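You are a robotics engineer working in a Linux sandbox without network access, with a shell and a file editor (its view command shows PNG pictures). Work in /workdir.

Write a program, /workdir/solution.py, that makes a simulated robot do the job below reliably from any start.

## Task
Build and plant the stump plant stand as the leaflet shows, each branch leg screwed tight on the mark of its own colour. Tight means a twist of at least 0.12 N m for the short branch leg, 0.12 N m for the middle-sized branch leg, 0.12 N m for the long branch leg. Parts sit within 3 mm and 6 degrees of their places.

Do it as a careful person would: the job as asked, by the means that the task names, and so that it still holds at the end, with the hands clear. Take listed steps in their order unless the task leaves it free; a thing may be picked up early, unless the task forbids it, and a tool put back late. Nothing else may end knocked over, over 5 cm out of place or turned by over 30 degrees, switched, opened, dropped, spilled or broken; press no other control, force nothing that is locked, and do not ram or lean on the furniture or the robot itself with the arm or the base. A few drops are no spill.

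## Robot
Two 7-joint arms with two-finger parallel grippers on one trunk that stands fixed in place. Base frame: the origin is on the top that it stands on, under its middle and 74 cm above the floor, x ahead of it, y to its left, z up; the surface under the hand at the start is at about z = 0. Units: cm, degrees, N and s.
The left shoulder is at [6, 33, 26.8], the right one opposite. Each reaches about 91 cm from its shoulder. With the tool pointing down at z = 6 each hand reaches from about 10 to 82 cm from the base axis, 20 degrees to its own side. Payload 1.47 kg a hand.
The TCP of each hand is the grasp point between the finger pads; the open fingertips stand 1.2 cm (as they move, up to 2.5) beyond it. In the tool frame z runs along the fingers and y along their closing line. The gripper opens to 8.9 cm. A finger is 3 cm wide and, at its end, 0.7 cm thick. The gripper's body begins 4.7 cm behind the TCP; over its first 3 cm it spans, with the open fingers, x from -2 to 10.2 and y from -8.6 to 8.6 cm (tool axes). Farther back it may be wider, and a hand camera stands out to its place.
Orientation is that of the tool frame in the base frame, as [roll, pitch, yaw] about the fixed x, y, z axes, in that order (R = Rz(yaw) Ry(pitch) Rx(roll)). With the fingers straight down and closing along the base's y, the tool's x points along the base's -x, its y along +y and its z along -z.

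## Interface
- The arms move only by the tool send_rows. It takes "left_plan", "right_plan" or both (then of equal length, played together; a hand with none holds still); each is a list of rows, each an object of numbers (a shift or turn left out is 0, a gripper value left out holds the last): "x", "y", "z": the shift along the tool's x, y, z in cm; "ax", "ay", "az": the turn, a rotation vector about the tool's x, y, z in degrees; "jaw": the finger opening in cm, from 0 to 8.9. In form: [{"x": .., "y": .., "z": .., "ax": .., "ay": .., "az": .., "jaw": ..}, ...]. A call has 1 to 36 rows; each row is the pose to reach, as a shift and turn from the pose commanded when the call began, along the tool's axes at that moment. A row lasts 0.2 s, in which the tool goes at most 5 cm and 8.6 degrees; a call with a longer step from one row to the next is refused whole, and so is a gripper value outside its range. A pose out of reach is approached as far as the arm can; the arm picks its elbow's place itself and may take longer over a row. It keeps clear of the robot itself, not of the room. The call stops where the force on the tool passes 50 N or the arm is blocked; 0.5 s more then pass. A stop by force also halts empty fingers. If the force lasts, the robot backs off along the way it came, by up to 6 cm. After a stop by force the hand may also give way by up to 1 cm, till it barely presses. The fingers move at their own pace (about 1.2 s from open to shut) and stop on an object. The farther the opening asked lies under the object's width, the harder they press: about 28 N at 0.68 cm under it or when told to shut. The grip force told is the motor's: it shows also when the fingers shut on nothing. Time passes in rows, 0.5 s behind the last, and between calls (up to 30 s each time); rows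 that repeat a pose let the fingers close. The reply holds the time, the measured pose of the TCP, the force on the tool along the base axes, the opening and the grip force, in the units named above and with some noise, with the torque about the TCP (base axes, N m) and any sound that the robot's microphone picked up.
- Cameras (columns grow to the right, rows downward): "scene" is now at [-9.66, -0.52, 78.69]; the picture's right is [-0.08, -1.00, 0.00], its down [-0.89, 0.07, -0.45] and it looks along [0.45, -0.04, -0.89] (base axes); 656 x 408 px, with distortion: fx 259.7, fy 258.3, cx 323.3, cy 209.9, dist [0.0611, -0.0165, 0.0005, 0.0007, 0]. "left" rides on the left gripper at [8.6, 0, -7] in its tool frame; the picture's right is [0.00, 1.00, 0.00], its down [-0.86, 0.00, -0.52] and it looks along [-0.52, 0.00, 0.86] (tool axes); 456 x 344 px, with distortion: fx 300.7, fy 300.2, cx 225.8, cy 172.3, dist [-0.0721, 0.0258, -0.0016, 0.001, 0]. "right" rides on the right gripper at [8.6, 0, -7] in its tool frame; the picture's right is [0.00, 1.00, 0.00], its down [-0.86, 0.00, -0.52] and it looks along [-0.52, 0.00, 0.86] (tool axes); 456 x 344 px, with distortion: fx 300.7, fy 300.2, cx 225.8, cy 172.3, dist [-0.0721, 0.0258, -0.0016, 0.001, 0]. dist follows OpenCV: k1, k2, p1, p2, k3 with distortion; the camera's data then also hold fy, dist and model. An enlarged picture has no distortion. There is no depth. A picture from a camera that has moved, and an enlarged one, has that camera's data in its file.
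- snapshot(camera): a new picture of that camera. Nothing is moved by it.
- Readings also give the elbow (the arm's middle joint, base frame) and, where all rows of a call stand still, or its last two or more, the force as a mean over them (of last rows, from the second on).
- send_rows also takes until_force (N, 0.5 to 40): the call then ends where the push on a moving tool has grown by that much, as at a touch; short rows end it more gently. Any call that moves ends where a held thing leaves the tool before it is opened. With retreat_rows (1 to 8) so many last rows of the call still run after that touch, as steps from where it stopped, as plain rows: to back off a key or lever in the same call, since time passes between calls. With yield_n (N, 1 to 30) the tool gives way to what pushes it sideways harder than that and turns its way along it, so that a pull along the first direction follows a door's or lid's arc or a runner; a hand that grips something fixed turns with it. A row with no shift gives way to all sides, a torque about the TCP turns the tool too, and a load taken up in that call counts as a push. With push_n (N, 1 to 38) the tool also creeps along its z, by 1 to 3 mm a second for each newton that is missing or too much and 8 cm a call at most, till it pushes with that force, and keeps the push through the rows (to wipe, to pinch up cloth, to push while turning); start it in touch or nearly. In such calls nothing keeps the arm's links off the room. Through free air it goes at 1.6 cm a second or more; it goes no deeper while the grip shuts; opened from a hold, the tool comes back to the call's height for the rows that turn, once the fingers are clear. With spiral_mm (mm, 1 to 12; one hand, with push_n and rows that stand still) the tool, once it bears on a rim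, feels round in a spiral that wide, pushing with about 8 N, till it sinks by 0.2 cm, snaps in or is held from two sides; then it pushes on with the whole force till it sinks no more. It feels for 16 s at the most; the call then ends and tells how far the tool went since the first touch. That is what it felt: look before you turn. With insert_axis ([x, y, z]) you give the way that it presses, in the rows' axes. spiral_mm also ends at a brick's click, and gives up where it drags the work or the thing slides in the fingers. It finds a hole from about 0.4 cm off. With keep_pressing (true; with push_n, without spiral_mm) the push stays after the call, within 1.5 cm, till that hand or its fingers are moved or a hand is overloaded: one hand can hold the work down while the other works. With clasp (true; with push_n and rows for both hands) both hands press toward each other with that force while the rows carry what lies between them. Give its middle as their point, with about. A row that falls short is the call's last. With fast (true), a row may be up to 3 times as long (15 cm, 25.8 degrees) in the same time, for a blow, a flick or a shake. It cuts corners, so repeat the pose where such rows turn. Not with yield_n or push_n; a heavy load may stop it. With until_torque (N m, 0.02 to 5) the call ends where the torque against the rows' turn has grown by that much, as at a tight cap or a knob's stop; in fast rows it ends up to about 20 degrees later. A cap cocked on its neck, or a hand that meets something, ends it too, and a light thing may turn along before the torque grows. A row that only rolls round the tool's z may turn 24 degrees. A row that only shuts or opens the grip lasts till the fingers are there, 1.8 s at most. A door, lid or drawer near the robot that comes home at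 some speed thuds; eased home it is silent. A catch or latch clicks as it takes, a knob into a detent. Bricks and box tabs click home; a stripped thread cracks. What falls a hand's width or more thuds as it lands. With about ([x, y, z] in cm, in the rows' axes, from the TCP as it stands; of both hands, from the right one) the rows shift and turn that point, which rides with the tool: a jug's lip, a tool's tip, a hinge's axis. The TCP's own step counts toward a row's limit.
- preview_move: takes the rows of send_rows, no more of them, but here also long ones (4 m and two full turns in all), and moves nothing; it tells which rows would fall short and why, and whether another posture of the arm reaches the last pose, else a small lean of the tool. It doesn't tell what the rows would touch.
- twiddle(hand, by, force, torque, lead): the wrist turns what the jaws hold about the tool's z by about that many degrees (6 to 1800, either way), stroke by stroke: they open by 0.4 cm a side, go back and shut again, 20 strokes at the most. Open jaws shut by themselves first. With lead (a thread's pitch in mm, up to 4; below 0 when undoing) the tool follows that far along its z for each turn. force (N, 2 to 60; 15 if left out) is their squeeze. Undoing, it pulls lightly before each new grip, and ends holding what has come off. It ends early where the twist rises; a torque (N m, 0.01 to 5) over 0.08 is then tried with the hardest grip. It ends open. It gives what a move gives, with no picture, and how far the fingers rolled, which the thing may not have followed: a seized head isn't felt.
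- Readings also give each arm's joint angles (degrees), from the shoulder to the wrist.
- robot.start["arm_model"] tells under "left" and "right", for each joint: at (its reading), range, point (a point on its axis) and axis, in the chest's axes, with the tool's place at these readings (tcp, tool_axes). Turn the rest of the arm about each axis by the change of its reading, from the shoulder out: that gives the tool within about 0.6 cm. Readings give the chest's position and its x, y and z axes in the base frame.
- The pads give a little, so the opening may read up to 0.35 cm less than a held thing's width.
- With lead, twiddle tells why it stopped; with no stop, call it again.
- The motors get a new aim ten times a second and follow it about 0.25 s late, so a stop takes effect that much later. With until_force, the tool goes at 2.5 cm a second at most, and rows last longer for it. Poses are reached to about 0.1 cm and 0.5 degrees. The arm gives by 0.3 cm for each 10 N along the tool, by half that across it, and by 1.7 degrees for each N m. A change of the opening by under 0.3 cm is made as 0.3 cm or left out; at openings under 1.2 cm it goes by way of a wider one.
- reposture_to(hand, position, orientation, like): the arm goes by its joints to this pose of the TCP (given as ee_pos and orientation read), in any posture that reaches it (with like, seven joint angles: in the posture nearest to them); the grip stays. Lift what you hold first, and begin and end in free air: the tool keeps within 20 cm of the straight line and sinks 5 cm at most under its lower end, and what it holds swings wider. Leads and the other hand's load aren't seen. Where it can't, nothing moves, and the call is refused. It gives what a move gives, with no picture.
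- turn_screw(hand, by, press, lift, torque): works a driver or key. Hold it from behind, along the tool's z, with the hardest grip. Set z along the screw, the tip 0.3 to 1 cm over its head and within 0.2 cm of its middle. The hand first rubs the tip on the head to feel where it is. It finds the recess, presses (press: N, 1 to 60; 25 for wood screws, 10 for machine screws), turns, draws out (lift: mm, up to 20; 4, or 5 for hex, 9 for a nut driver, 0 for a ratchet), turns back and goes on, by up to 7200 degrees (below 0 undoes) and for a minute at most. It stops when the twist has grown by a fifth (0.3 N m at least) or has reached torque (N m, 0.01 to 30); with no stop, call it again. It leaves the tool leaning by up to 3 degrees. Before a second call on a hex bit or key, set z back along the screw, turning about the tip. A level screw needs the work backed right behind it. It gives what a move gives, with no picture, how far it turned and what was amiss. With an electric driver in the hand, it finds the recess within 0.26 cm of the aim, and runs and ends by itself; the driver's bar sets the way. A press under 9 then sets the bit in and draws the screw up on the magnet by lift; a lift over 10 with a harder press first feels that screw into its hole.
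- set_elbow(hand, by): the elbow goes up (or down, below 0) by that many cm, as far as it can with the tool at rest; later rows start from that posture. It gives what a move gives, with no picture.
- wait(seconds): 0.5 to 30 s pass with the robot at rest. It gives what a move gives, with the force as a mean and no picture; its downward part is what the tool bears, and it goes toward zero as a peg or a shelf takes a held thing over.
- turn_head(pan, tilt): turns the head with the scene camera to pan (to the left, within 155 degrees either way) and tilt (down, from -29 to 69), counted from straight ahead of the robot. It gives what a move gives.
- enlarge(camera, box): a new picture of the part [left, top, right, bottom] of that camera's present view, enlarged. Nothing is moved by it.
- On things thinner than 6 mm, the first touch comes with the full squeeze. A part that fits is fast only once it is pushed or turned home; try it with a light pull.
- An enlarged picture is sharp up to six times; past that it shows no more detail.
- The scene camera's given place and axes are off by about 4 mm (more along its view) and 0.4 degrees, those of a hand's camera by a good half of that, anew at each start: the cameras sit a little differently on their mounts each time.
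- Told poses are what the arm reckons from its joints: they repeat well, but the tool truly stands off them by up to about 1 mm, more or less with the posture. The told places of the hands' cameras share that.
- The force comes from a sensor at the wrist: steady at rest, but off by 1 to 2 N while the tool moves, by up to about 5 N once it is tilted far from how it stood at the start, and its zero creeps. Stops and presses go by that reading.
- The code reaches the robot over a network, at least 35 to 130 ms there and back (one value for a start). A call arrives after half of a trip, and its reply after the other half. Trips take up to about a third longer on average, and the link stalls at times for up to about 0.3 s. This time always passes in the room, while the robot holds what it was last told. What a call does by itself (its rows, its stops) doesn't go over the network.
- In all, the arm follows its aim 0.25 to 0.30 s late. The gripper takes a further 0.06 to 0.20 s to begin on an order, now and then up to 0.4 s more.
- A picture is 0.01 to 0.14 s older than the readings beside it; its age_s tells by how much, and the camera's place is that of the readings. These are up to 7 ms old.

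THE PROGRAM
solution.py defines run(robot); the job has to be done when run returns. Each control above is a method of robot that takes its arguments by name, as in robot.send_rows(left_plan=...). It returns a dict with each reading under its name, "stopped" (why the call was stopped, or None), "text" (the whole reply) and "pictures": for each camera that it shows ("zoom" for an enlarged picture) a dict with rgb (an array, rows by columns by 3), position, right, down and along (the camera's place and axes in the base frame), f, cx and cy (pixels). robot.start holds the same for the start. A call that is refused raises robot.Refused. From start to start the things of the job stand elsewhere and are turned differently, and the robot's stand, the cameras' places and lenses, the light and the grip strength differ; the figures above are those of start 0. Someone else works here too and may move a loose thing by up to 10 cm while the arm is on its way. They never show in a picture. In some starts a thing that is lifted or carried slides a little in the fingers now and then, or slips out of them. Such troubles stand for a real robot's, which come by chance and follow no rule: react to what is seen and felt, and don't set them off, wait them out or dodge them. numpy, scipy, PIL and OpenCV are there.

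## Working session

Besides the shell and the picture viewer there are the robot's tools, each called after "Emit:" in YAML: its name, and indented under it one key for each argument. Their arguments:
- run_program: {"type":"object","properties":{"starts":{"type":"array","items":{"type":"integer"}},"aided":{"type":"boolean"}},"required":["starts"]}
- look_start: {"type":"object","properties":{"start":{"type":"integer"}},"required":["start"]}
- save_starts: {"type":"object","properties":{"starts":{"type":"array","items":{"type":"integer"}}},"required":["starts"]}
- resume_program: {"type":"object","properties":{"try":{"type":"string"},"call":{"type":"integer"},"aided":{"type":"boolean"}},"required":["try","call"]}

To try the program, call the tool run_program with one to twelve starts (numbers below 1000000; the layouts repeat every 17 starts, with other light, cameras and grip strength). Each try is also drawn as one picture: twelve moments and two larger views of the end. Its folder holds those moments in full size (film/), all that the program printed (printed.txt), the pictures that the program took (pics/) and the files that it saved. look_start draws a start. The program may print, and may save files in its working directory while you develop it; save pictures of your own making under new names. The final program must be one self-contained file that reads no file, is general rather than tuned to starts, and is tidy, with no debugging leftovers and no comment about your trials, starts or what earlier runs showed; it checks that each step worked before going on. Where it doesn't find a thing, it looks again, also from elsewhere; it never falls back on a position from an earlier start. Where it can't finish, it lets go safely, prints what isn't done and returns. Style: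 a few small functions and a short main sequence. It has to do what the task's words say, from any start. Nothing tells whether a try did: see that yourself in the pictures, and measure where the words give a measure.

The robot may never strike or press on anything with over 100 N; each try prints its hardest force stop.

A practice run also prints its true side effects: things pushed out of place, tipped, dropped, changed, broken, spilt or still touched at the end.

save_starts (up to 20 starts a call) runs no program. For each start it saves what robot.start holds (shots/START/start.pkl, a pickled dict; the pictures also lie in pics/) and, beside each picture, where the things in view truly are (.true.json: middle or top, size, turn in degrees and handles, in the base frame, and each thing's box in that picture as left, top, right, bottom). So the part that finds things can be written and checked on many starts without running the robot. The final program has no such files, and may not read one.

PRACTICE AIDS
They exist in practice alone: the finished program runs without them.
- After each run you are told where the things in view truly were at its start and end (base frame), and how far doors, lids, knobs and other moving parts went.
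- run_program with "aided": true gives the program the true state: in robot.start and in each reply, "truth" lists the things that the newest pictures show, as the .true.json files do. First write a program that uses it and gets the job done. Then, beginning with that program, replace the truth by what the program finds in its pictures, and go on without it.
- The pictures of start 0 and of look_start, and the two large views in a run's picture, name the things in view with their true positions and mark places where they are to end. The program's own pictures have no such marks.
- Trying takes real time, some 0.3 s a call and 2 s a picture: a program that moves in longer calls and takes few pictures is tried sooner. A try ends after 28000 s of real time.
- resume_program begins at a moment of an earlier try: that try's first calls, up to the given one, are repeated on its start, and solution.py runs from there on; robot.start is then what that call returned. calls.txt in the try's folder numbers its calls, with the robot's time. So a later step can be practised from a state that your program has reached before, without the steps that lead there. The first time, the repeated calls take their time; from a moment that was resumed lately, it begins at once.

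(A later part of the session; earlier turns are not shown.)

```bash
cd /workdir && cat src/f_robot.py src/d_arm.py
```

```text
# ---------------------------------------------------------------- the robot

ROW = ('x', 'y', 'z', 'ax', 'ay', 'az')
FIXED_BALLS, HAND_BALLS = 7, len(ARM_BALLS)
Plan = namedtuple('Plan', 'cost hand joints poses width')


class Cell:
    """The robot in its scene, and its cameras."""

    def __init__(self, robot):
        self.robot, self.readings, self.scene = robot, dict(robot.start), Scene()
        self.hands = [Hand(self, side) for side in ('left', 'right')]
        self.table_colours, self.tries, self.random = {}, 0, np.random.default_rng(0)

    def whim(self, count):
        """Random costs that grow with the failed tries at a step, so that these are not repeated unchanged."""
        return min(self.tries, 4) * (self.random.random(count) + self.random.random()) / 2

    def call(self, control, **arguments):
        reply = getattr(self.robot, control)(**arguments)
        self.readings.update(reply)
        return reply

    def shoot(self, camera, box=(0, 0, 1, 1)):
        """An undistorted picture of a part of the camera's view, given in fractions of its sides."""
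        height, width, _ = self.robot.start['pictures'][camera]['rgb'].shape
        box = np.multiply(box, (width, height, width, height))
        return self.call('enlarge', camera=camera, box=box.tolist())['pictures']['zoom']

    def develop(self, camera, data, mount=np.eye(4), with_leaflet=False):
        """The picture with the robot and the furniture left out and its colours sorted."""
        picture, clusters = Picture(data, mount), [skin(pair, 0.8) for pair in POLE_BALLS.reshape(-1, 2, 4)]
        for hand in self.hands:
            clusters += hand.clusters(hand.side == camera)
        for thing in self.scene.furniture[:1 if with_leaflet else 2]:
            for points in thing.lofts():
                clusters += [np.roll(points[row:row + 2], -side, 1)[:, :3].reshape(-1, 3)
                             for row in range(len(points) - 1) for side in range(0, SIDES, 2)]
        picture.hide(clusters)
        colour = self.scene.table_colour(picture)
        if colour is not None:
            self.table_colours[camera] = colour
        picture.sort_colours(self.table_colours.get(camera, np.median(picture.rgb, (0, 1))))
        return picture

    def overview(self, pan):
        self.call('turn_head', pan=pan, tilt=63)
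        return self.develop('scene', self.shoot('scene'), with_leaflet=True)

    def close_overview(self):
        """The head's view, with the parts of it that hold the table enlarged."""
        whole = self.shoot('scene')
        picture = Picture(whole)
        spots = picture.project(self.scene.unseen) / picture.size
        boxes = [np.array([x, y, x + 0.35, y + 0.35]) for x in (0, 0.325, 0.65) for y in (0, 0.325, 0.65)]
        tiles = [self.shoot('scene', box) for box in boxes if ((spots > box[:2]) & (spots < box[2:])).all(1).sum() > 8]
        return self.develop('scene', stitch(whole, tiles, 3))


class Hand:
    """One arm: its readings, its moves, and the plans that keep it clear of everything."""

    def __init__(self, cell, side):
        self.cell, self.scene, self.side, self.arm = cell, cell.scene, side, Arm(cell.robot.start, side)
        self.camera = inv(self.pose) @ Picture(cell.robot.start['pictures'][side]).pose
        self.mount, self.calibrated, self.parked, self.trail = np.eye(4), False, False, []
        self.held, self.held_width, self.seeming = None, 0, None

    def reading(self, name):
        return np.array(self.cell.readings[f'{self.side}_{name}'], float)

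    @property
    def pose(self):
        turn = Rotation.from_euler('xyz', self.reading('orientation'), degrees=True)
        return frame(self.reading('ee_pos'), turn.as_rotvec(degrees=True))

    @property
    def joints(self):
        return self.reading('joint angles')

    @property
    def width(self):
        return float(self.reading('grip_width'))

    @property
    def other(self):
        return next(hand for hand in self.cell.hands if hand is not self)

    def load(self):
        """The held thing with its pose in the base frame."""
        return self.held.at(self.pose @ self.held.pose)

    def balls(self):
        return self.arm.balls(self.joints[None], self.width)[0]

    def clusters(self, own_camera):
        """Clusters of points whose hulls cover the arm in a picture."""
        balls = self.balls()
        if not own_camera:
            return [skin(pair, 0.8) for pair in np.stack([balls[:-1], balls[1:]], 1)]
        fingers = carried(self.pose[None], finger_balls(self.width)).reshape(2, -1, 4)
        return ([skin(balls[k:k + 2], 0.5) for k in range(HAND_BALLS - 6)]
                + [skin(part, 0.1) for finger in fingers for part in (finger[:13], finger[10:15], finger[14:])])

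    def look(self):
        return self.cell.develop(self.side, self.cell.shoot(self.side), self.mount)

    def act(self, control, **arguments):
        """Make one call that moves the arm; tells whether it ended at a touch or twist that was asked for."""
        self.parked = False
        stop = self.cell.call(control, **arguments)['stopped'] or ''
        if self.held and ('left the tool' in stop or self.width < self.held_width - 1):
            thing, self.held = self.load(), None
            self.scene.lose(thing)
            raise Setback(f'the {thing.kind} slipped out of the fingers')
        if stop and 'asked' not in stop and 'spiral_mm' not in arguments:
            raise Setback(stop)
        return bool(stop)

    def send(self, rows, **options):
        return self.act('send_rows', **{self.side + '_plan': rows}, **options)

    def move(self, goal, step=4, jaw=None, **options):
        """Go straight to a pose; tells whether a touch ended the move."""
        shift = twist(inv(self.pose) @ goal)
        count = int(max(norm(shift[:3]) / step, norm(shift[3:]) / 8)) + 1
        rows = [dict(zip(ROW, (shift * k / count).tolist()), **({} if jaw is None else {'jaw': jaw}))
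                for k in range(1, count + 1)]
        return self.send(rows[:36], **options) or count > 36 and self.move(goal, step, jaw, **options)

    def centre(self, goal):
        """Go to a pose and take out what the joints' friction leaves over."""
        for _ in range(3):
            self.move(goal, 2)
            if apart(self.pose, goal) < 0.04:
                return

    def grip(self, width):
        self.send([{'jaw': width}])

    def let_go(self):
        self.held = None
        self.grip(min(self.width + PLAY, OPEN))

    def clearance(self, joints, width, things, working=False, alone=True):
        """The least gap to anything for each posture.

        While working, fingers and load may come down to the table; if alone, the other arm counts as parked.
        """
        balls = self.arm.balls(joints, width)
        balls[:, :HAND_BALLS, 3] += 0.8
        lowest = (balls[..., 2] - balls[..., 3])[:, FIXED_BALLS:HAND_BALLS + len(BODY_BALLS) if working else None].min(1)
        own = ball_gaps(balls[:, HAND_BALLS - 6:], balls[:, :FIXED_BALLS + 5])
        balls = balls[:, FIXED_BALLS:]
        if self.held and not working:
            load = carried(self.arm.poses(joints), self.held.shell())
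            balls, lowest = np.concatenate([balls, load], 1), np.minimum(lowest, load[..., 2].min(1))
        beside = self.other.arm.balls(np.array([[*PARKED, 0]]), OPEN)[0, :HAND_BALLS] if alone else self.other.balls()
        others = ball_gaps(balls, np.vstack([beside, POLE_BALLS]))
        return np.min([lowest, own, others, gaps(balls, things + self.scene.furniture)], 0)

    def plan(self, approaches, costs, width, things, least=0.15):
        """The cheapest of several approaches, each a row of poses from a free hover down to the work, or None."""
        seeds = [self.arm.guesses(approaches[:, -1], posture) for posture in POSTURES] + [[self.joints] * len(approaches)]
        costs = np.tile(costs + self.cell.whim(len(approaches)), len(seeds))
        approaches, joints = np.vstack([approaches] * len(seeds)), np.vstack(seeds)
        alive, gap = np.arange(len(costs)), np.full(len(costs), 4.0)
        for stage in reversed(range(approaches.shape[1])):
            joints, reached = self.arm.postures(approaches[alive, stage], joints)
            alive, joints = alive[reached], joints[reached]
            if len(alive):
                found = self.clearance(joints, width, things, working=stage > 0) - 0.6 * (stage == 0)
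                gap[alive] = np.minimum(gap[alive], found)
                alive, joints = alive[found > least], joints[found > least]
            if not len(alive):
                return None
        strain = (1 - np.minimum(joints - self.arm.low, self.arm.high - joints) / 15).clip(0).sum(1)
        costs = (costs[alive] + 2 / (0.3 + gap[alive].clip(0)) + strain + np.abs(joints[:, [2, 4]]).sum(1) / 100
                 + np.abs(joints - self.joints) @ (1, 1, 1, 1, 1, 1, 0.5) / 400)
        best = costs.argmin()
        return Plan(costs[best], self, joints[best], approaches[alive[best]], width)

    def detours(self, joints):
        """Ways from a posture to others, higher up or less folded, from which the arm swings more freely."""
        raised, reached = self.arm.postures(np.array([lifted(self.arm.poses(joints[None])[0], by) for by in (9, 20)]),
                                            [joints] * 2)
        upright = [np.r_[joints[0] + joints[2], -12, 0, elbow, 0, elbow - 10, joints[6]] for elbow in (100, 50)]
        opened = [np.r_[joints[:3], max(joints[3] - 40, PARKED[3]), joints[4:]]]
        return ([[]] + [[via] for via in [*raised[reached], *upright, *opened]]
                + [[via, upright[1]] for via in [*raised[reached], *opened]])

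    def route(self, goal):
        """A short chain of postures to a goal that stays well clear, and over the table with a load; else the clearest."""
        clearance = functools.partial(self.clearance, width=self.width, things=self.scene.things(), alone=self.other.parked)
        ends = clearance(np.array([self.joints, goal])) - 0.1
        wanted = np.clip(ends.min(), 0.3, 1.5)

        @functools.cache
        def gap(start, end):
            path = np.linspace(start, end, int(stride(start, end) / 4) + 3)
            found = clearance(path)
            escaping = found > ends[0] + stride(self.joints, path) / 30
            offshore = self.held and self.scene.inland(self.arm.poses(path)[:, :3, 3]).min() < 0
            return found[~escaping].min(initial=min(wanted, 0.25 if offshore else 1.5))

        def least_gap(chain):
            return min(gap(tuple(start), tuple(end)) for start, end in zip(chain, chain[1:]))

        def length(chain):
            return np.abs(np.diff(chain[:, :6], axis=0)).sum() + 30 * len(chain) + 50 * self.cell.whim(1)[0]

        vias = self.cell.random.normal((self.joints + goal) / 2, (25, 20, 25, 25, 40, 30, 70), (60, 7))
        outs = self.detours(self.joints) + [self.trail[:count] for count in (1, 2, 3)]
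        chains = sorted((np.array([self.joints, *out, *back[::-1], goal])
                         for out, back in itertools.product(outs, self.detours(goal))), key=length)
        chains += [np.array([self.joints, via, goal]) for via in vias.clip(self.arm.low, self.arm.high)]
        best = next((chain for chain in chains if least_gap(chain) >= wanted), None)
        best = max(chains, key=least_gap) if best is None else best
        if least_gap(best) < min(0.2, ends[0]):
            raise Changed(f'the {self.side} arm has no clear way')
        return best

    def swing(self, goal, cuts=2):
        """Go to a near posture by the joints or, if that is refused, in halves and at last in rows; tells if it got there."""
        pose = self.arm.poses(goal[None])[0]
        angles = Rotation.from_matrix(pose[:3, :3]).as_euler('xyz', degrees=True)
        try:
            self.act('reposture_to', hand=self.side, position=pose[:3, 3].tolist(), orientation=angles.tolist(),
                     like=goal.tolist())
        except self.cell.robot.Refused:
            if cuts:
                return self.swing((self.joints + goal) / 2, cuts - 1) and self.swing(goal, cuts - 1)
            self.move(pose)
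        return norm(self.arm.balls(goal[None], self.width)[0] - self.balls(), axis=1).max() < 7

    def follow(self, goal):
        """Go to a posture, and find a new way wherever the arm strays from the planned one."""
        for _ in range(4):
            chain = self.route(np.array(goal, float))
            stages = np.vstack([np.linspace(start, end, int(np.abs(end - start)[:6].max() / 60) + 2)[1:]
                                for start, end in zip(chain, chain[1:])])
            if all(map(self.swing, stages)):
                self.trail = [*chain[-2::-1], *self.trail][:3]
                return
            self.cell.tries += 1
        raise Changed(f'the {self.side} arm does not get into its posture')

    def park(self):
        if not self.parked:
            self.follow(np.r_[PARKED, self.joints[6]])
            self.parked = True

    def travel(self, plan):
        self.other.park()
        if not self.held and self.width > plan.width + 0.4:
            self.grip(plan.width)
        self.follow(plan.joints)
        if norm(twist(inv(self.pose) @ plan.poses[0]) / (1, 1, 1, 4, 4, 4)) > 0.6:
            self.move(plan.poses[0])
        if not self.held and self.width < plan.width - 0.4:
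            self.grip(plan.width)

    def plan_view(self, target, distance, yaws, tilts):
        """A plan that puts a point in the middle of the hand's picture with nothing in between."""
        aim = frame(-placed(self.camera, (0, 0, distance)))
        poses = np.array([hand_pose(target, yaw, tilt) @ aim for yaw in yaws for tilt in tilts])
        sight = carried(poses @ self.camera, np.linspace((0, 0, 5, 1), (0, 0, distance - 3, 1), 12))
        posts = np.vstack([hand.balls()[:FIXED_BALLS] for hand in self.cell.hands] + [POLE_BALLS])
        free = np.minimum(gaps(sight, self.scene.furniture), ball_gaps(sight, posts)).clip(None, 4)
        costs = np.where(free > 0, 4 - free, 50) + 2 * (gaps(sight[:, :-1], self.scene.things()) < 0)
        return self.plan(poses[:, None], costs, max(self.width, OPEN / 2), self.scene.things(), least=1.5)

# ---------------------------------------------------------------- the arms

# Balls (link, x, y, z, radius) that enclose the right arm when it stands straight up, from its base axis.
ARM_BALLS = np.array([
    (0, 0, 0, 0, 6.6), (0, -6.5, 0, 3.5, 3.5), (0, 0, 0, 6, 5.4), (0, 0, 0, 10.5, 5.4), (0, 0, 0, 15, 5.4),
    (1, 0, 0, 20, 5.5), (1, 0, 1, 26.8, 5.8),
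    (2, 0, 8, 26.8, 5.6), (2, 0, 8, 32, 5.4), (2, 0, 6.5, 37, 5.3), (2, 0, 1, 40, 5), (2, 0, 0, 45, 5),
    (3, 1, 1, 50, 5.2), (3, 5.2, -0.5, 56.1, 5.2), (3, 5.2, 4, 55.5, 5),
    (4, 5.2, -6, 56.1, 4.9), (4, 1.5, -6, 61, 4.7), (4, -2, -4.5, 66, 4.7), (4, -2.5, 0, 68, 4.6), (4, -2.5, 0, 73, 4.5),
    (5, -2.5, 0, 78, 4.7), (5, -2.5, 2.5, 84, 4.7), (5, -2.5, -2.5, 84, 4.7), (5, -2.5, 3, 90.3, 4.6),
    (5, -2.5, -3, 90.3, 4.6),
    (6, -6, 0, 90.3, 4.5), (6, -10.1, 0, 88.5, 4.6), (6, -10.1, 0, 94, 4.5)])
# Balls (x, y, z, radius) in the tool frame for the gripper's body and the camera.
BODY_BALLS = np.array(
    [(0.3, y, -7.3, 2.7) for y in (-2.6, 0, 2.6)] + [(0, y, z, 3.9) for y in (-1.5, 1.5) for z in (-11, -16)]
    + [(-3.8, 0, -10, 2.3), (5.5, 0, -10.8, 2.2), (9.1, -1, -8.3, 2.4), (9.1, 1, -8.3, 2.4)])
BALL = np.array([point / norm(point) for point in itertools.product((-1, -0.4, 0.4, 1), repeat=3)])
POLE_BALLS = np.linspace((0, 0, 11, 2.3), (-13, 0, 68, 2.3), 20)
# Joint angles: out of the way; elbow up; and with the forearm rolled over, which reaches nearer to the shoulder.
PARKED = (30, -3, 0, 31, 0, 5)
POSTURES = [(0, 10, 0, 130, 0, 40), (90, -32, -75, 163, 127, -38), (-90, -32, 75, 163, -127, -38)]
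OPEN = 8.9


def fingertip(width):
    """How far the fingertips stand beyond the TCP."""
    return np.sqrt(30.25 - (width / 2 - 0.9) ** 2) - 3


def finger_balls(width):
    y, z = width / 2, fingertip(width)
    one = [(x, y + 0.35, z - 0.35, 0.35) for x in (-1.25, -0.4, 0.4, 1.25)]
    one += [(x, y + 0.67, z - back, 0.67) for x in (-0.95, 0, 0.95) for back in (1.3, 2.5, 3.7)]
    one += [(0, y + 1.3, z - 5.2, 1.1), (0, y + 2.3, z - 6.5, 1.1), (0, y + 3.3, -5.9, 1.3)]
    return np.vstack([one, np.multiply(one, (1, -1, 1, 1))])


def carried(poses, balls):
    """Balls given in a frame, for each of that frame's poses."""
    centres = balls[:, :3] @ poses[:, :3, :3].transpose(0, 2, 1) + poses[:, None, :3, 3]
    return np.concatenate([centres, np.broadcast_to(balls[:, 3:], (*centres.shape[:2], 1))], 2)


def ball_gaps(balls, others):
    spans = norm(balls[:, :, None, :3] - others[..., None, :, :3], axis=3)
    return (spans - balls[:, :, None, 3] - others[..., None, :, 3]).min((1, 2))


def stride(start, end):
    """The way between postures, in degrees that count the more the nearer their joint is to the shoulder."""
    return np.abs(np.subtract(end, start)) @ (1, 1, 0.75, 0.75, 0.5, 0.5, 0.25)


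def skin(balls, margin):
    """Points round these balls."""
    return (balls[:, None, :3] + (balls[:, None, 3:] + margin) * BALL).reshape(-1, 3)


class Arm:
    """The kinematics and the shape of one arm, for many postures at once."""

    def __init__(self, start, side):
        model = start['arm_model'][side]
        chest = np.vstack([np.c_[np.transpose(start['chest axes']), start['chest position']], (0, 0, 0, 1)])
        tool = chest @ frame(model['tcp'], Rotation.from_matrix(np.transpose(model['tool_axes'])).as_rotvec(degrees=True))
        self.low, self.high = np.transpose(model['range']) + np.array([[4], [-4]])
        self.low[3] = 31
        self.base = placed(chest, model['point'][0]) * (1, 1, 0)
        self.mirror = 1 if side == 'right' else -1
        self.screws = np.zeros((7, 4, 4))
        for screw, axis, point in zip(self.screws, model['axis'], placed(chest, model['point'])):
            screw[:3, :3] = np.cross(np.eye(3), chest[:3, :3] @ axis / norm(axis))
            screw[:3, 3] = -screw[:3, :3] @ point
        straighten = self.links(-np.array([model['at']]))[0]
        self.screws = straighten[:7] @ self.screws @ inv(straighten[:7])
        self.tool = straighten[7] @ tool

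    def links(self, joints):
        """How far each link is displaced from the straight posture."""
        angle = np.radians(joints)[..., None, None]
        turns = np.eye(4) + np.sin(angle) * self.screws + (1 - np.cos(angle)) * (self.screws @ self.screws)
        still = np.broadcast_to(np.eye(4), (len(joints), 4, 4))
        return np.stack(list(itertools.accumulate(turns.transpose(1, 0, 2, 3), np.matmul, initial=still)), 1)

    def poses(self, joints):
        return self.links(joints)[:, 7] @ self.tool

    def guesses(self, poses, posture):
        """Joint angles like a posture's, but turned towards each of these tool poses."""
        joints = np.tile(np.r_[posture, 0.0], (len(poses), 1))
        joints[:, 0] += heading((poses[:, :3, 3] - 22 * poses[:, :3, 2] - self.base).T) * self.mirror
        joints[:, 6] = heading((inv(self.poses(joints)) @ poses)[:, :2, 0].T) * self.mirror
        return joints

    def postures(self, poses, joints):
        """The joint angles for these tool poses that lie nearest to the given ones, and whether they get there."""
        joints = np.array(joints, float)
        for _ in range(25):
            links = self.links(joints)
            tool = links[:, 7] @ self.tool
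            turn = Rotation.from_matrix(poses[:, :3, :3] @ tool[:, :3, :3].transpose(0, 2, 1)).as_rotvec()
            error = np.c_[poses[:, :3, 3] - tool[:, :3, 3], 20 * turn]
            screws = links[:, :7] @ self.screws @ inv(links[:, :7])
            speeds = np.dstack([(screws @ tool[:, None, :, 3:])[..., :3, 0], 20 * screws[..., [2, 0, 1], [1, 2, 0]]])
            stiffness = (1, 1, 25, 1, 2, 1, 1) + 1e4 * ((joints == self.low) | (joints == self.high))
            step = np.linalg.solve(speeds @ speeds.transpose(0, 2, 1) + stiffness[:, None] * np.eye(7),
                                   speeds @ error[..., None])[..., 0]
            joints += np.degrees(step / (np.abs(step).max(1, keepdims=True) / 0.4).clip(1))
            joints[:, :6] = joints[:, :6].clip(self.low[:6], self.high[:6])
            joints[:, 6] = (joints[:, 6] + 180) % 360 - 180
        return joints, (norm(error, axis=1) < 0.05) & (np.abs(joints[:, 6]) < self.high[6])

    def balls(self, joints, width):
        """Balls round the links, then the gripper's body, then the fingers."""
        links = self.links(joints)
        centres = np.c_[ARM_BALLS[:, 1:4] * (1, self.mirror, 1) + self.base, np.ones(len(ARM_BALLS))]
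        arm = (links[:, ARM_BALLS[:, 0].astype(int)] @ centres[..., None])[..., 0]
        arm[..., 3] = ARM_BALLS[:, 4]
        return np.concatenate([arm, carried(links[:, 7] @ self.tool, np.vstack([BODY_BALLS, finger_balls(width)]))], 1)
```

```bash
cd /workdir && cat src/c_vision.py src/c_colours.py
```

```text
# ---------------------------------------------------------------- pictures

class Picture:
    """An undistorted picture with its camera's pose and, for each pixel, the odds of each colour."""

    def __init__(self, data, mount=np.eye(4)):
        self.rgb = cv2.GaussianBlur(data['rgb'].astype(np.float32), (0, 0), 0.7)
        self.size = np.array(self.rgb.shape[1::-1])
        axes = Rotation.from_matrix(np.c_[data['right'], data['down'], data['along']])
        self.pose = frame(data['position'], axes.as_rotvec(degrees=True)) @ mount
        self.focus, self.centre = data['f'], np.array([data['cx'], data['cy']])
        self.depth = np.full(self.rgb.shape[:2], np.inf, np.float32)
        self.open = np.isinf(self.depth)
        self.odds = None

    def project(self, points):
        local = placed(inv(self.pose), points)
        return self.focus * local[..., :2] / local[..., 2:].clip(1) + self.centre

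    def scale(self, points):
        """Pixels to the cm at these points."""
        return self.focus / placed(inv(self.pose), points)[..., 2].clip(1)

    def error(self, point):
        """How far off a place that is measured in this picture may be: more from afar and at a flat angle."""
        sight = self.pose[:3, 3] - point
        return sight @ sight / max(sight[2], 1) / 80

    def at_height(self, pixels, z):
        slope = (pixels - self.centre) / self.focus
        rays = np.concatenate([slope, np.ones_like(slope[..., :1])], -1) @ self.pose[:3, :3].T
        return self.pose[:3, 3] + rays * (z - self.pose[2, 3]) / rays[..., 2:].clip(None, -0.05)

    def read(self, layer, pixels):
        """The values of a layer at these pixels, 0 outside the picture."""
        x, y = np.moveaxis(np.rint(pixels).astype(int), -1, 0)
        inside = (x >= 0) & (y >= 0) & (x < self.size[0]) & (y < self.size[1])
        return layer[y.clip(0, self.size[1] - 1), x.clip(0, self.size[0] - 1)] * inside

    def shown(self, thing):
        """The share of a thing that is in the picture with nothing known in front of it."""
        return np.mean(self.read(self.depth > self.focus / self.scale(thing.middle()), self.project(thing.points())))

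    def hull(self, points):
        return cv2.convexHull(self.project(points).clip(-9000, 9000).astype(np.int32))

    def area(self, points):
        """The mask of what the hull of these points covers."""
        return cv2.fillConvexPoly(np.zeros(self.open.shape, np.uint8), self.hull(points), 1)

    def hide(self, clusters):
        """Leave out what the hulls of these clusters of points cover, and note how far away they are."""
        depths = [placed(inv(self.pose), points)[:, 2].min() for points in clusters]
        for k in np.argsort(depths)[::-1]:
            if depths[k] > 1:
                cv2.fillConvexPoly(self.depth, self.hull(clusters[k]), depths[k])
        self.open = np.isinf(self.depth)

    def near(self, thing, margin):
        """The part of the picture that shows a thing and a margin round it, open but for what stands in front."""
        pixels, scale = self.project(thing.points()), self.scale(thing.middle())
        low = np.clip(pixels.min(0) - margin * scale - 8, 0, self.size - 2).astype(int)
        high = np.clip(pixels.max(0) + margin * scale + 8, low + 2, self.size).astype(int)
        box, part = np.s_[low[1]:high[1], low[0]:high[0]], copy.copy(self)
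        part.rgb, part.depth, part.size, part.centre = self.rgb[box], self.depth[box], high - low, self.centre - low
        part.open = part.depth > self.focus / scale
        part.odds = {colour: layer[box] for colour, layer in self.odds.items()}
        return part

    def sort_colours(self, table_colour):
        tone = tones(self.rgb, table_colour).reshape(-1, 3)
        odds = dict.fromkeys([colour for colour, _, _ in COLOURS], 0)
        for colour, mean, spread in COLOURS:
            whiten = np.zeros((3, 3), np.float32)
            whiten[np.tril_indices(3)] = spread
            off = (tone - np.float32(mean)) @ whiten
            odds[colour] += np.prod(whiten.diagonal()) * (1 + np.einsum('ij,ij->i', off, off) / 9) ** -6
        total = sum(odds.values()) + 1
        self.odds = {colour: (odds[colour] / total).reshape(self.open.shape) for colour in odds}
        self.odds['plank'] = self.odds['wood'] + 0.7 * self.odds['bark']


def stitch(whole, tiles, zoom):
    """A finer picture from a whole view and enlarged parts of it, each brought to the whole view's exposure."""
    rgb = cv2.resize(whole['rgb'], None, fx=zoom, fy=zoom)
    focus, centre = whole['f'] * zoom, (np.array([whole['cx'], whole['cy']]) + 0.5) * zoom - 0.5
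    for tile in tiles:
        ratio = focus / tile['f']
        warp = np.c_[np.eye(2) * ratio, centre - ratio * np.array([tile['cx'], tile['cy']])]
        fine = cv2.warpAffine(tile['rgb'], warp, rgb.shape[1::-1])
        inside = cv2.erode(fine.any(2).astype(np.uint8), np.ones((5, 5))) > 0
        rgb[inside] = (fine[inside] * (rgb[inside].mean(0) / fine[inside].mean(0))).clip(0, 255)
    return dict(whole, rgb=rgb, f=focus, cx=centre[0], cy=centre[1])


def tones(rgb, table_colour):
    """Brightness and two hues, as logarithms against the table's colour."""
    red, green, blue = np.moveaxis(np.log(rgb / np.float32(table_colour) + np.float32(0.1)), -1, 0)
    return np.stack([(red + green + blue) / 3, red - green, blue - green], -1)


def facing(points, picture):
    """Which faces of a loft are turned towards the camera."""
    onward = np.roll(points, -1, 1)
    normals = np.cross(onward[:-1] - points[1:], onward[1:] - points[:-1])
    return np.einsum('ijk,ijk->ij', normals, picture.pose[:3, 3] - points[:-1]) > 1e-9


def draw(things, picture):
    """Numbers each pixel by the band of the things that it should show; gives the bands' colours too."""
    colours, quads, numbers, heights = ['table'], [], [], []
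    for thing in things:
        for solid, points in zip(thing.solids, thing.lofts()):
            row, side = np.nonzero(facing(points, picture))
            corners = row[:, None] + [0, 0, 1, 1], (side[:, None] + [0, 1, 1, 0]) % SIDES
            quads.append(picture.project(points)[corners])
            heights.append(points[..., 2][corners].mean(1))
            numbers.append(solid.band[row] + len(colours))
            colours += solid.colours
    quads, numbers = np.rint(np.vstack(quads).clip(-9000, 9000) * 16).astype(np.int32), np.hstack(numbers).tolist()
    bands = np.zeros(picture.open.shape, np.uint16)
    for k in np.argsort(np.hstack(heights)):
        cv2.fillConvexPoly(bands, quads[k], numbers[k], shift=4)
    return bands, np.array(colours)


def spread_out(pixels, count):
    return pixels[np.random.default_rng(0).permutation(len(pixels))[:count]]


def match(thing, picture, reach):
    """Slides a thing up to reach to where the picture's colours agree best with it: its score and pose there."""
    middle, picture = thing.middle(), picture.near(thing, reach + 0.5)
    scale = picture.scale(middle)
    bands, colours = draw([thing], picture)
    left, top, width, height = cv2.boundingRect((bands > 0).astype(np.uint8))
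    if not set(colours[np.unique(bands)[1:]]) & set(picture.odds):
        return 0, thing.pose
    rim = int(0.5 * scale) + 1
    bands = np.pad(bands[top:top + height, left:left + width], rim)
    around = cv2.dilate(bands, np.ones((2 * rim + 1,) * 2)) * (bands == 0)
    steps = np.linspace(-reach, reach, 2 * int(np.clip(reach / 0.2, 4, 11)) + 1) * scale
    shifts = np.array(list(itertools.product(steps, steps)))
    agree, seen, spill, whole = 0, 0, 0, 0
    for colour in sorted(set(colours[np.unique(bands)[1:]]) & set(picture.odds)):
        inside, outside = (np.argwhere((colours == colour)[layer])[:, ::-1] + (left - rim, top - rim)
                           for layer in (bands, around))
        weight = np.sqrt(len(inside))
        spots = spread_out(inside, 60) + shifts[:, None]
        free = picture.read(picture.open, spots)
        agree = agree + weight * (picture.read(picture.odds[colour], spots) * free).mean(1)
        seen, whole = seen + weight * free.mean(1), whole + weight
        if len(outside):
            spots = spread_out(outside, 40) + shifts[:, None]
            spilt = picture.read(picture.odds[colour], spots) * picture.read(picture.open, spots)
            spill = spill + spilt.mean(1) * len(outside) / np.count_nonzero(around)
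    scores = agree / np.maximum(seen, 0.75 * whole) - 0.5 * spill
    best = np.argmax(scores - 0.01 * norm(shifts, axis=1) / scale)
    return scores[best], frame(picture.at_height(picture.project(middle) + shifts[best], middle[2]) - middle) @ thing.pose


def outline(thing, others, picture):
    """Points on the edges that a thing should show, the edges' normals in the picture, and the colours either side."""
    bands, colours = draw([thing, *others], picture)
    starts, ends, owners, first = [], [], [], 1
    for solid, points in zip(thing.solids, thing.lofts()):
        front, number = facing(points, picture), solid.band + first
        shown = np.pad(front * number[:, None], ((1, 1), (0, 0)))
        row, side = np.nonzero((shown[:-1] != shown[1:]) & (np.diff(np.r_[0, number, 0]) != 0)[:, None])
        starts.append(points[row, side])
        ends.append(points[row, (side + 1) % SIDES])
        owners.append(np.c_[shown[row, side], shown[row + 1, side]])
        row, side = np.nonzero(front != np.roll(front, 1, 1))
        starts.append(points[row, side])
        ends.append(points[row + 1, side])
        owners.append(np.c_[number[row], number[row]])
        first += len(solid.colours)
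    starts, ends, owners = np.vstack(starts), np.vstack(ends), np.vstack(owners)
    points = (starts + ends) / 2
    along = picture.project(ends) - picture.project(starts)
    length = norm(along, axis=1)
    normals = along[:, ::-1] * (1, -1) / length[:, None].clip(1e-6)
    probes = picture.project(points)[:, None] + np.array([-1.6, 1.6])[:, None] * normals[:, None]
    sides = picture.read(bands, probes)
    own = ((sides[:, :, None] == owners[:, None]) & (owners[:, None] > 0)).any((1, 2))
    keep = own & (sides[:, 0] != sides[:, 1]) & picture.read(picture.open, probes).all(1) & (length > 0.3)
    keep &= (colours[sides] != 'rough').all(1)
    return points[keep], normals[keep], colours[sides[keep]]


def edge_strengths(picture, pixels, normals, colours, offsets):
    """How much each place along each normal looks like the edge between the two colours."""
    lines = pixels[:, None] + offsets[:, None] * normals[:, None]
    strands = [(lines + side * normals[:, None, ::-1] * (1, -1)).astype(np.float32) for side in (-1.2, 0, 1.2)]

    def across(layer):
        return np.mean([cv2.remap(layer, strand, None, cv2.INTER_LINEAR, borderMode=cv2.BORDER_REPLICATE)
                        for strand in strands], 0)

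    shade = across(np.sqrt(picture.rgb))
    strength = norm(np.gradient(shade, offsets, axis=1), axis=2)
    change = np.zeros_like(strength)
    for colour in set(colours.flat) & set(picture.odds):
        odds = np.pad(across(picture.odds[colour]), ((0, 0), (4, 4)), 'edge')
        change += (odds[:, 8:] - odds[:, :-8]) * np.diff((colours == colour).astype(int))
    return strength * (0.5 + change.clip(-0.4, 1.5) * 0.7)


Fit = namedtuple('Fit', 'pose share mount')


def fit(thing, others, pictures, slack, axes=np.eye(4), reach=0.35):
    """Lays a thing's outline on the edges in the pictures.

    The slack holds how far it may be off along and about three axes through its middle and, with six more numbers,
    how far the camera may be off on its mount. The share is that of the outline which found an edge.
    """
    pivot = frame(thing.middle(), twist(axes)[3:])
    pictures = [picture.near(thing, 2 * reach) for picture in pictures]
    slack, moved = np.pad(np.array(slack, float), (0, 12 - len(slack))), np.zeros(12)

    def seeming(by, camera):
        return camera @ inv(camera @ frame(by[6:9], by[9:])) @ pivot @ frame(by[:3], by[3:6]) @ inv(pivot)

    for span in np.array([1, 0.5]) * reach * max(picture.scale(thing.middle()) for picture in pictures):
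        span, parts = np.clip(span, 3, 40), []
        offsets = np.arange(-np.ceil(span) - 2, np.ceil(span) + 2.1, 0.5)
        for picture in pictures:
            points, normals, colours = outline(thing.at(seeming(moved, picture.pose) @ thing.pose), others, picture)
            if len(points) > 11:
                pixels = picture.project(points)
                slopes = [((picture.project(placed(seeming(by, picture.pose), points)) - pixels) * normals).sum(1) * 100
                          for by in np.diag(slack) / 100]
                trust = np.where((colours == 'bark').any(1), 0.6, 1) * min(1, 100 / len(points))
                parts.append((np.transpose(slopes), trust, edge_strengths(picture, pixels, normals, colours, offsets)))
        if not parts:
            return Fit(thing.pose, 0, np.eye(4))
        step, share = snap(*map(np.concatenate, zip(*parts)), offsets, moved / slack.clip(1e-9))
        moved = moved + step * slack
    return Fit(pivot @ frame(moved[:3], moved[3:6]) @ inv(pivot) @ thing.pose, share, frame(moved[6:9], moved[9:]))


def snap(slopes, trust, strength, offsets, spent):
    """The step that draws outline points to the strongest edges near them, first widely and then closely."""
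    peaks = strength.clip(0, 1) * (strength >= np.maximum(np.roll(strength, 1, 1), np.roll(strength, -1, 1)))
    step = np.zeros_like(spent)
    for blur in np.geomspace(offsets[-1] - 2, 0.8, 8):
        votes = peaks * np.exp(-0.5 * ((offsets - (slopes @ step)[:, None]) / blur) ** 2)
        near = strength ** 2 * (np.abs(offsets - offsets[votes.argmax(1), None]) < 1.1) + 1e-9
        weighted = slopes.T * trust * votes.max(1).clip(0, 0.5)
        step = np.linalg.solve(weighted @ slopes + np.eye(len(step)), weighted @ (near @ offsets / near.sum(1)) - spent)
    return step, np.mean(votes.max(1) > 0.08)

# The mean tone of each colour, in one or more shades, and the factors that whiten its spread.
COLOURS = [
    ('bark', (-0.79, 0.20, -0.12), (4.6, -5.9, 16.8, -13.9, 7.5, 18.5)),
    ('bark', (-0.42, 0.27, -0.07), (4.4, 0.9, 27.5, -7.1, 11.1, 15.1)),
    ('black', (-1.29, 0.09, -0.10), (5.3, 0.3, 20.2, -11.7, 0.8, 17.6)),
    ('blue', (-0.42, 0.09, 0.33), (2.4, 8.4, 24.6, 2.1, 15.3, 6.6)),
    ('blue', (0.02, -0.31, 0.68), (6.6, 1.2, 24.5, 1.4, 32.9, 19.2)),
    ('blue', (-0.99, -0.44, 0.48), (4.8, -7.2, 23.5, -11.0, 11.1, 28.5)),
    ('blue', (-0.39, -0.19, 0.26), (4.4, -14.1, 21.2, -13.3, 9.7, 8.2)),
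    ('green', (-0.36, -0.21, -0.41), (4.8, 13.9, 20.6, -12.6, -5.3, 8.4)),
    ('grey', (-0.22, 0.10, 0.06), (4.0, 15.7, 40.1, -21.1, 8.7, 27.6)),
    ('grey', (-0.14, 0.08, 0.05), (4.2, 11.8, 25.4, -20.7, -4.2, 25.0)),
    ('grey', (0.49, 0.06, 0.12), (6.3, 8.2, 41.6, -15.3, 16.0, 33.7)),
    ('purple', (-0.27, 0.15, 0.29), (3.8, 17.7, 26.0, -3.4, -11.3, 15.4)),
    ('red', (-0.16, 0.93, 0.00), (5.7, 1.7, 8.6, -7.6, 2.2, 15.3)),
    ('red', (-0.70, 0.63, -0.17), (4.3, 6.1, 23.7, -5.8, 15.4, 15.1)),
    ('red', (-0.32, 0.45, -0.12), (5.1, -10.7, 9.8, -21.1, 2.1, 15.7)),
    ('table', (0.13, -0.03, 0.02), (5.4, 0.3, 37.1, -17.8, 7.7, 37.0)),
    ('table', (0.11, 0.04, 0.00), (5.9, 1.4, 55.4, -14.5, 4.9, 42.6)),
    ('table', (-0.40, -0.03, 0.00), (5.8, -7.4, 38.2, -10.3, 5.9, 40.6)),
    ('teal', (-0.42, -0.31, 0.02), (5.3, -2.3, 9.5, -26.7, 2.3, 19.4)),
    ('wood', (-0.15, 0.31, -0.24), (4.4, -7.5, 32.2, 1.9, 11.3, 23.7)),
    ('wood', (0.18, 0.27, -0.21), (5.7, 18.7, 32.6, 0.9, 15.4, 15.2)),
    ('yellow', (0.16, 0.20, -0.84), (5.3, 14.9, 34.9, -1.3, 1.3, 5.8)),
    ('yellow', (-0.73, 0.31, -1.00), (4.3, 5.7, 28.9, -1.2, 3.0, 3.5)),
    ('yellow', (-0.24, 0.19, -0.49), (2.9, -9.9, 23.1, -3.7, 5.9, 4.4)),
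]
```

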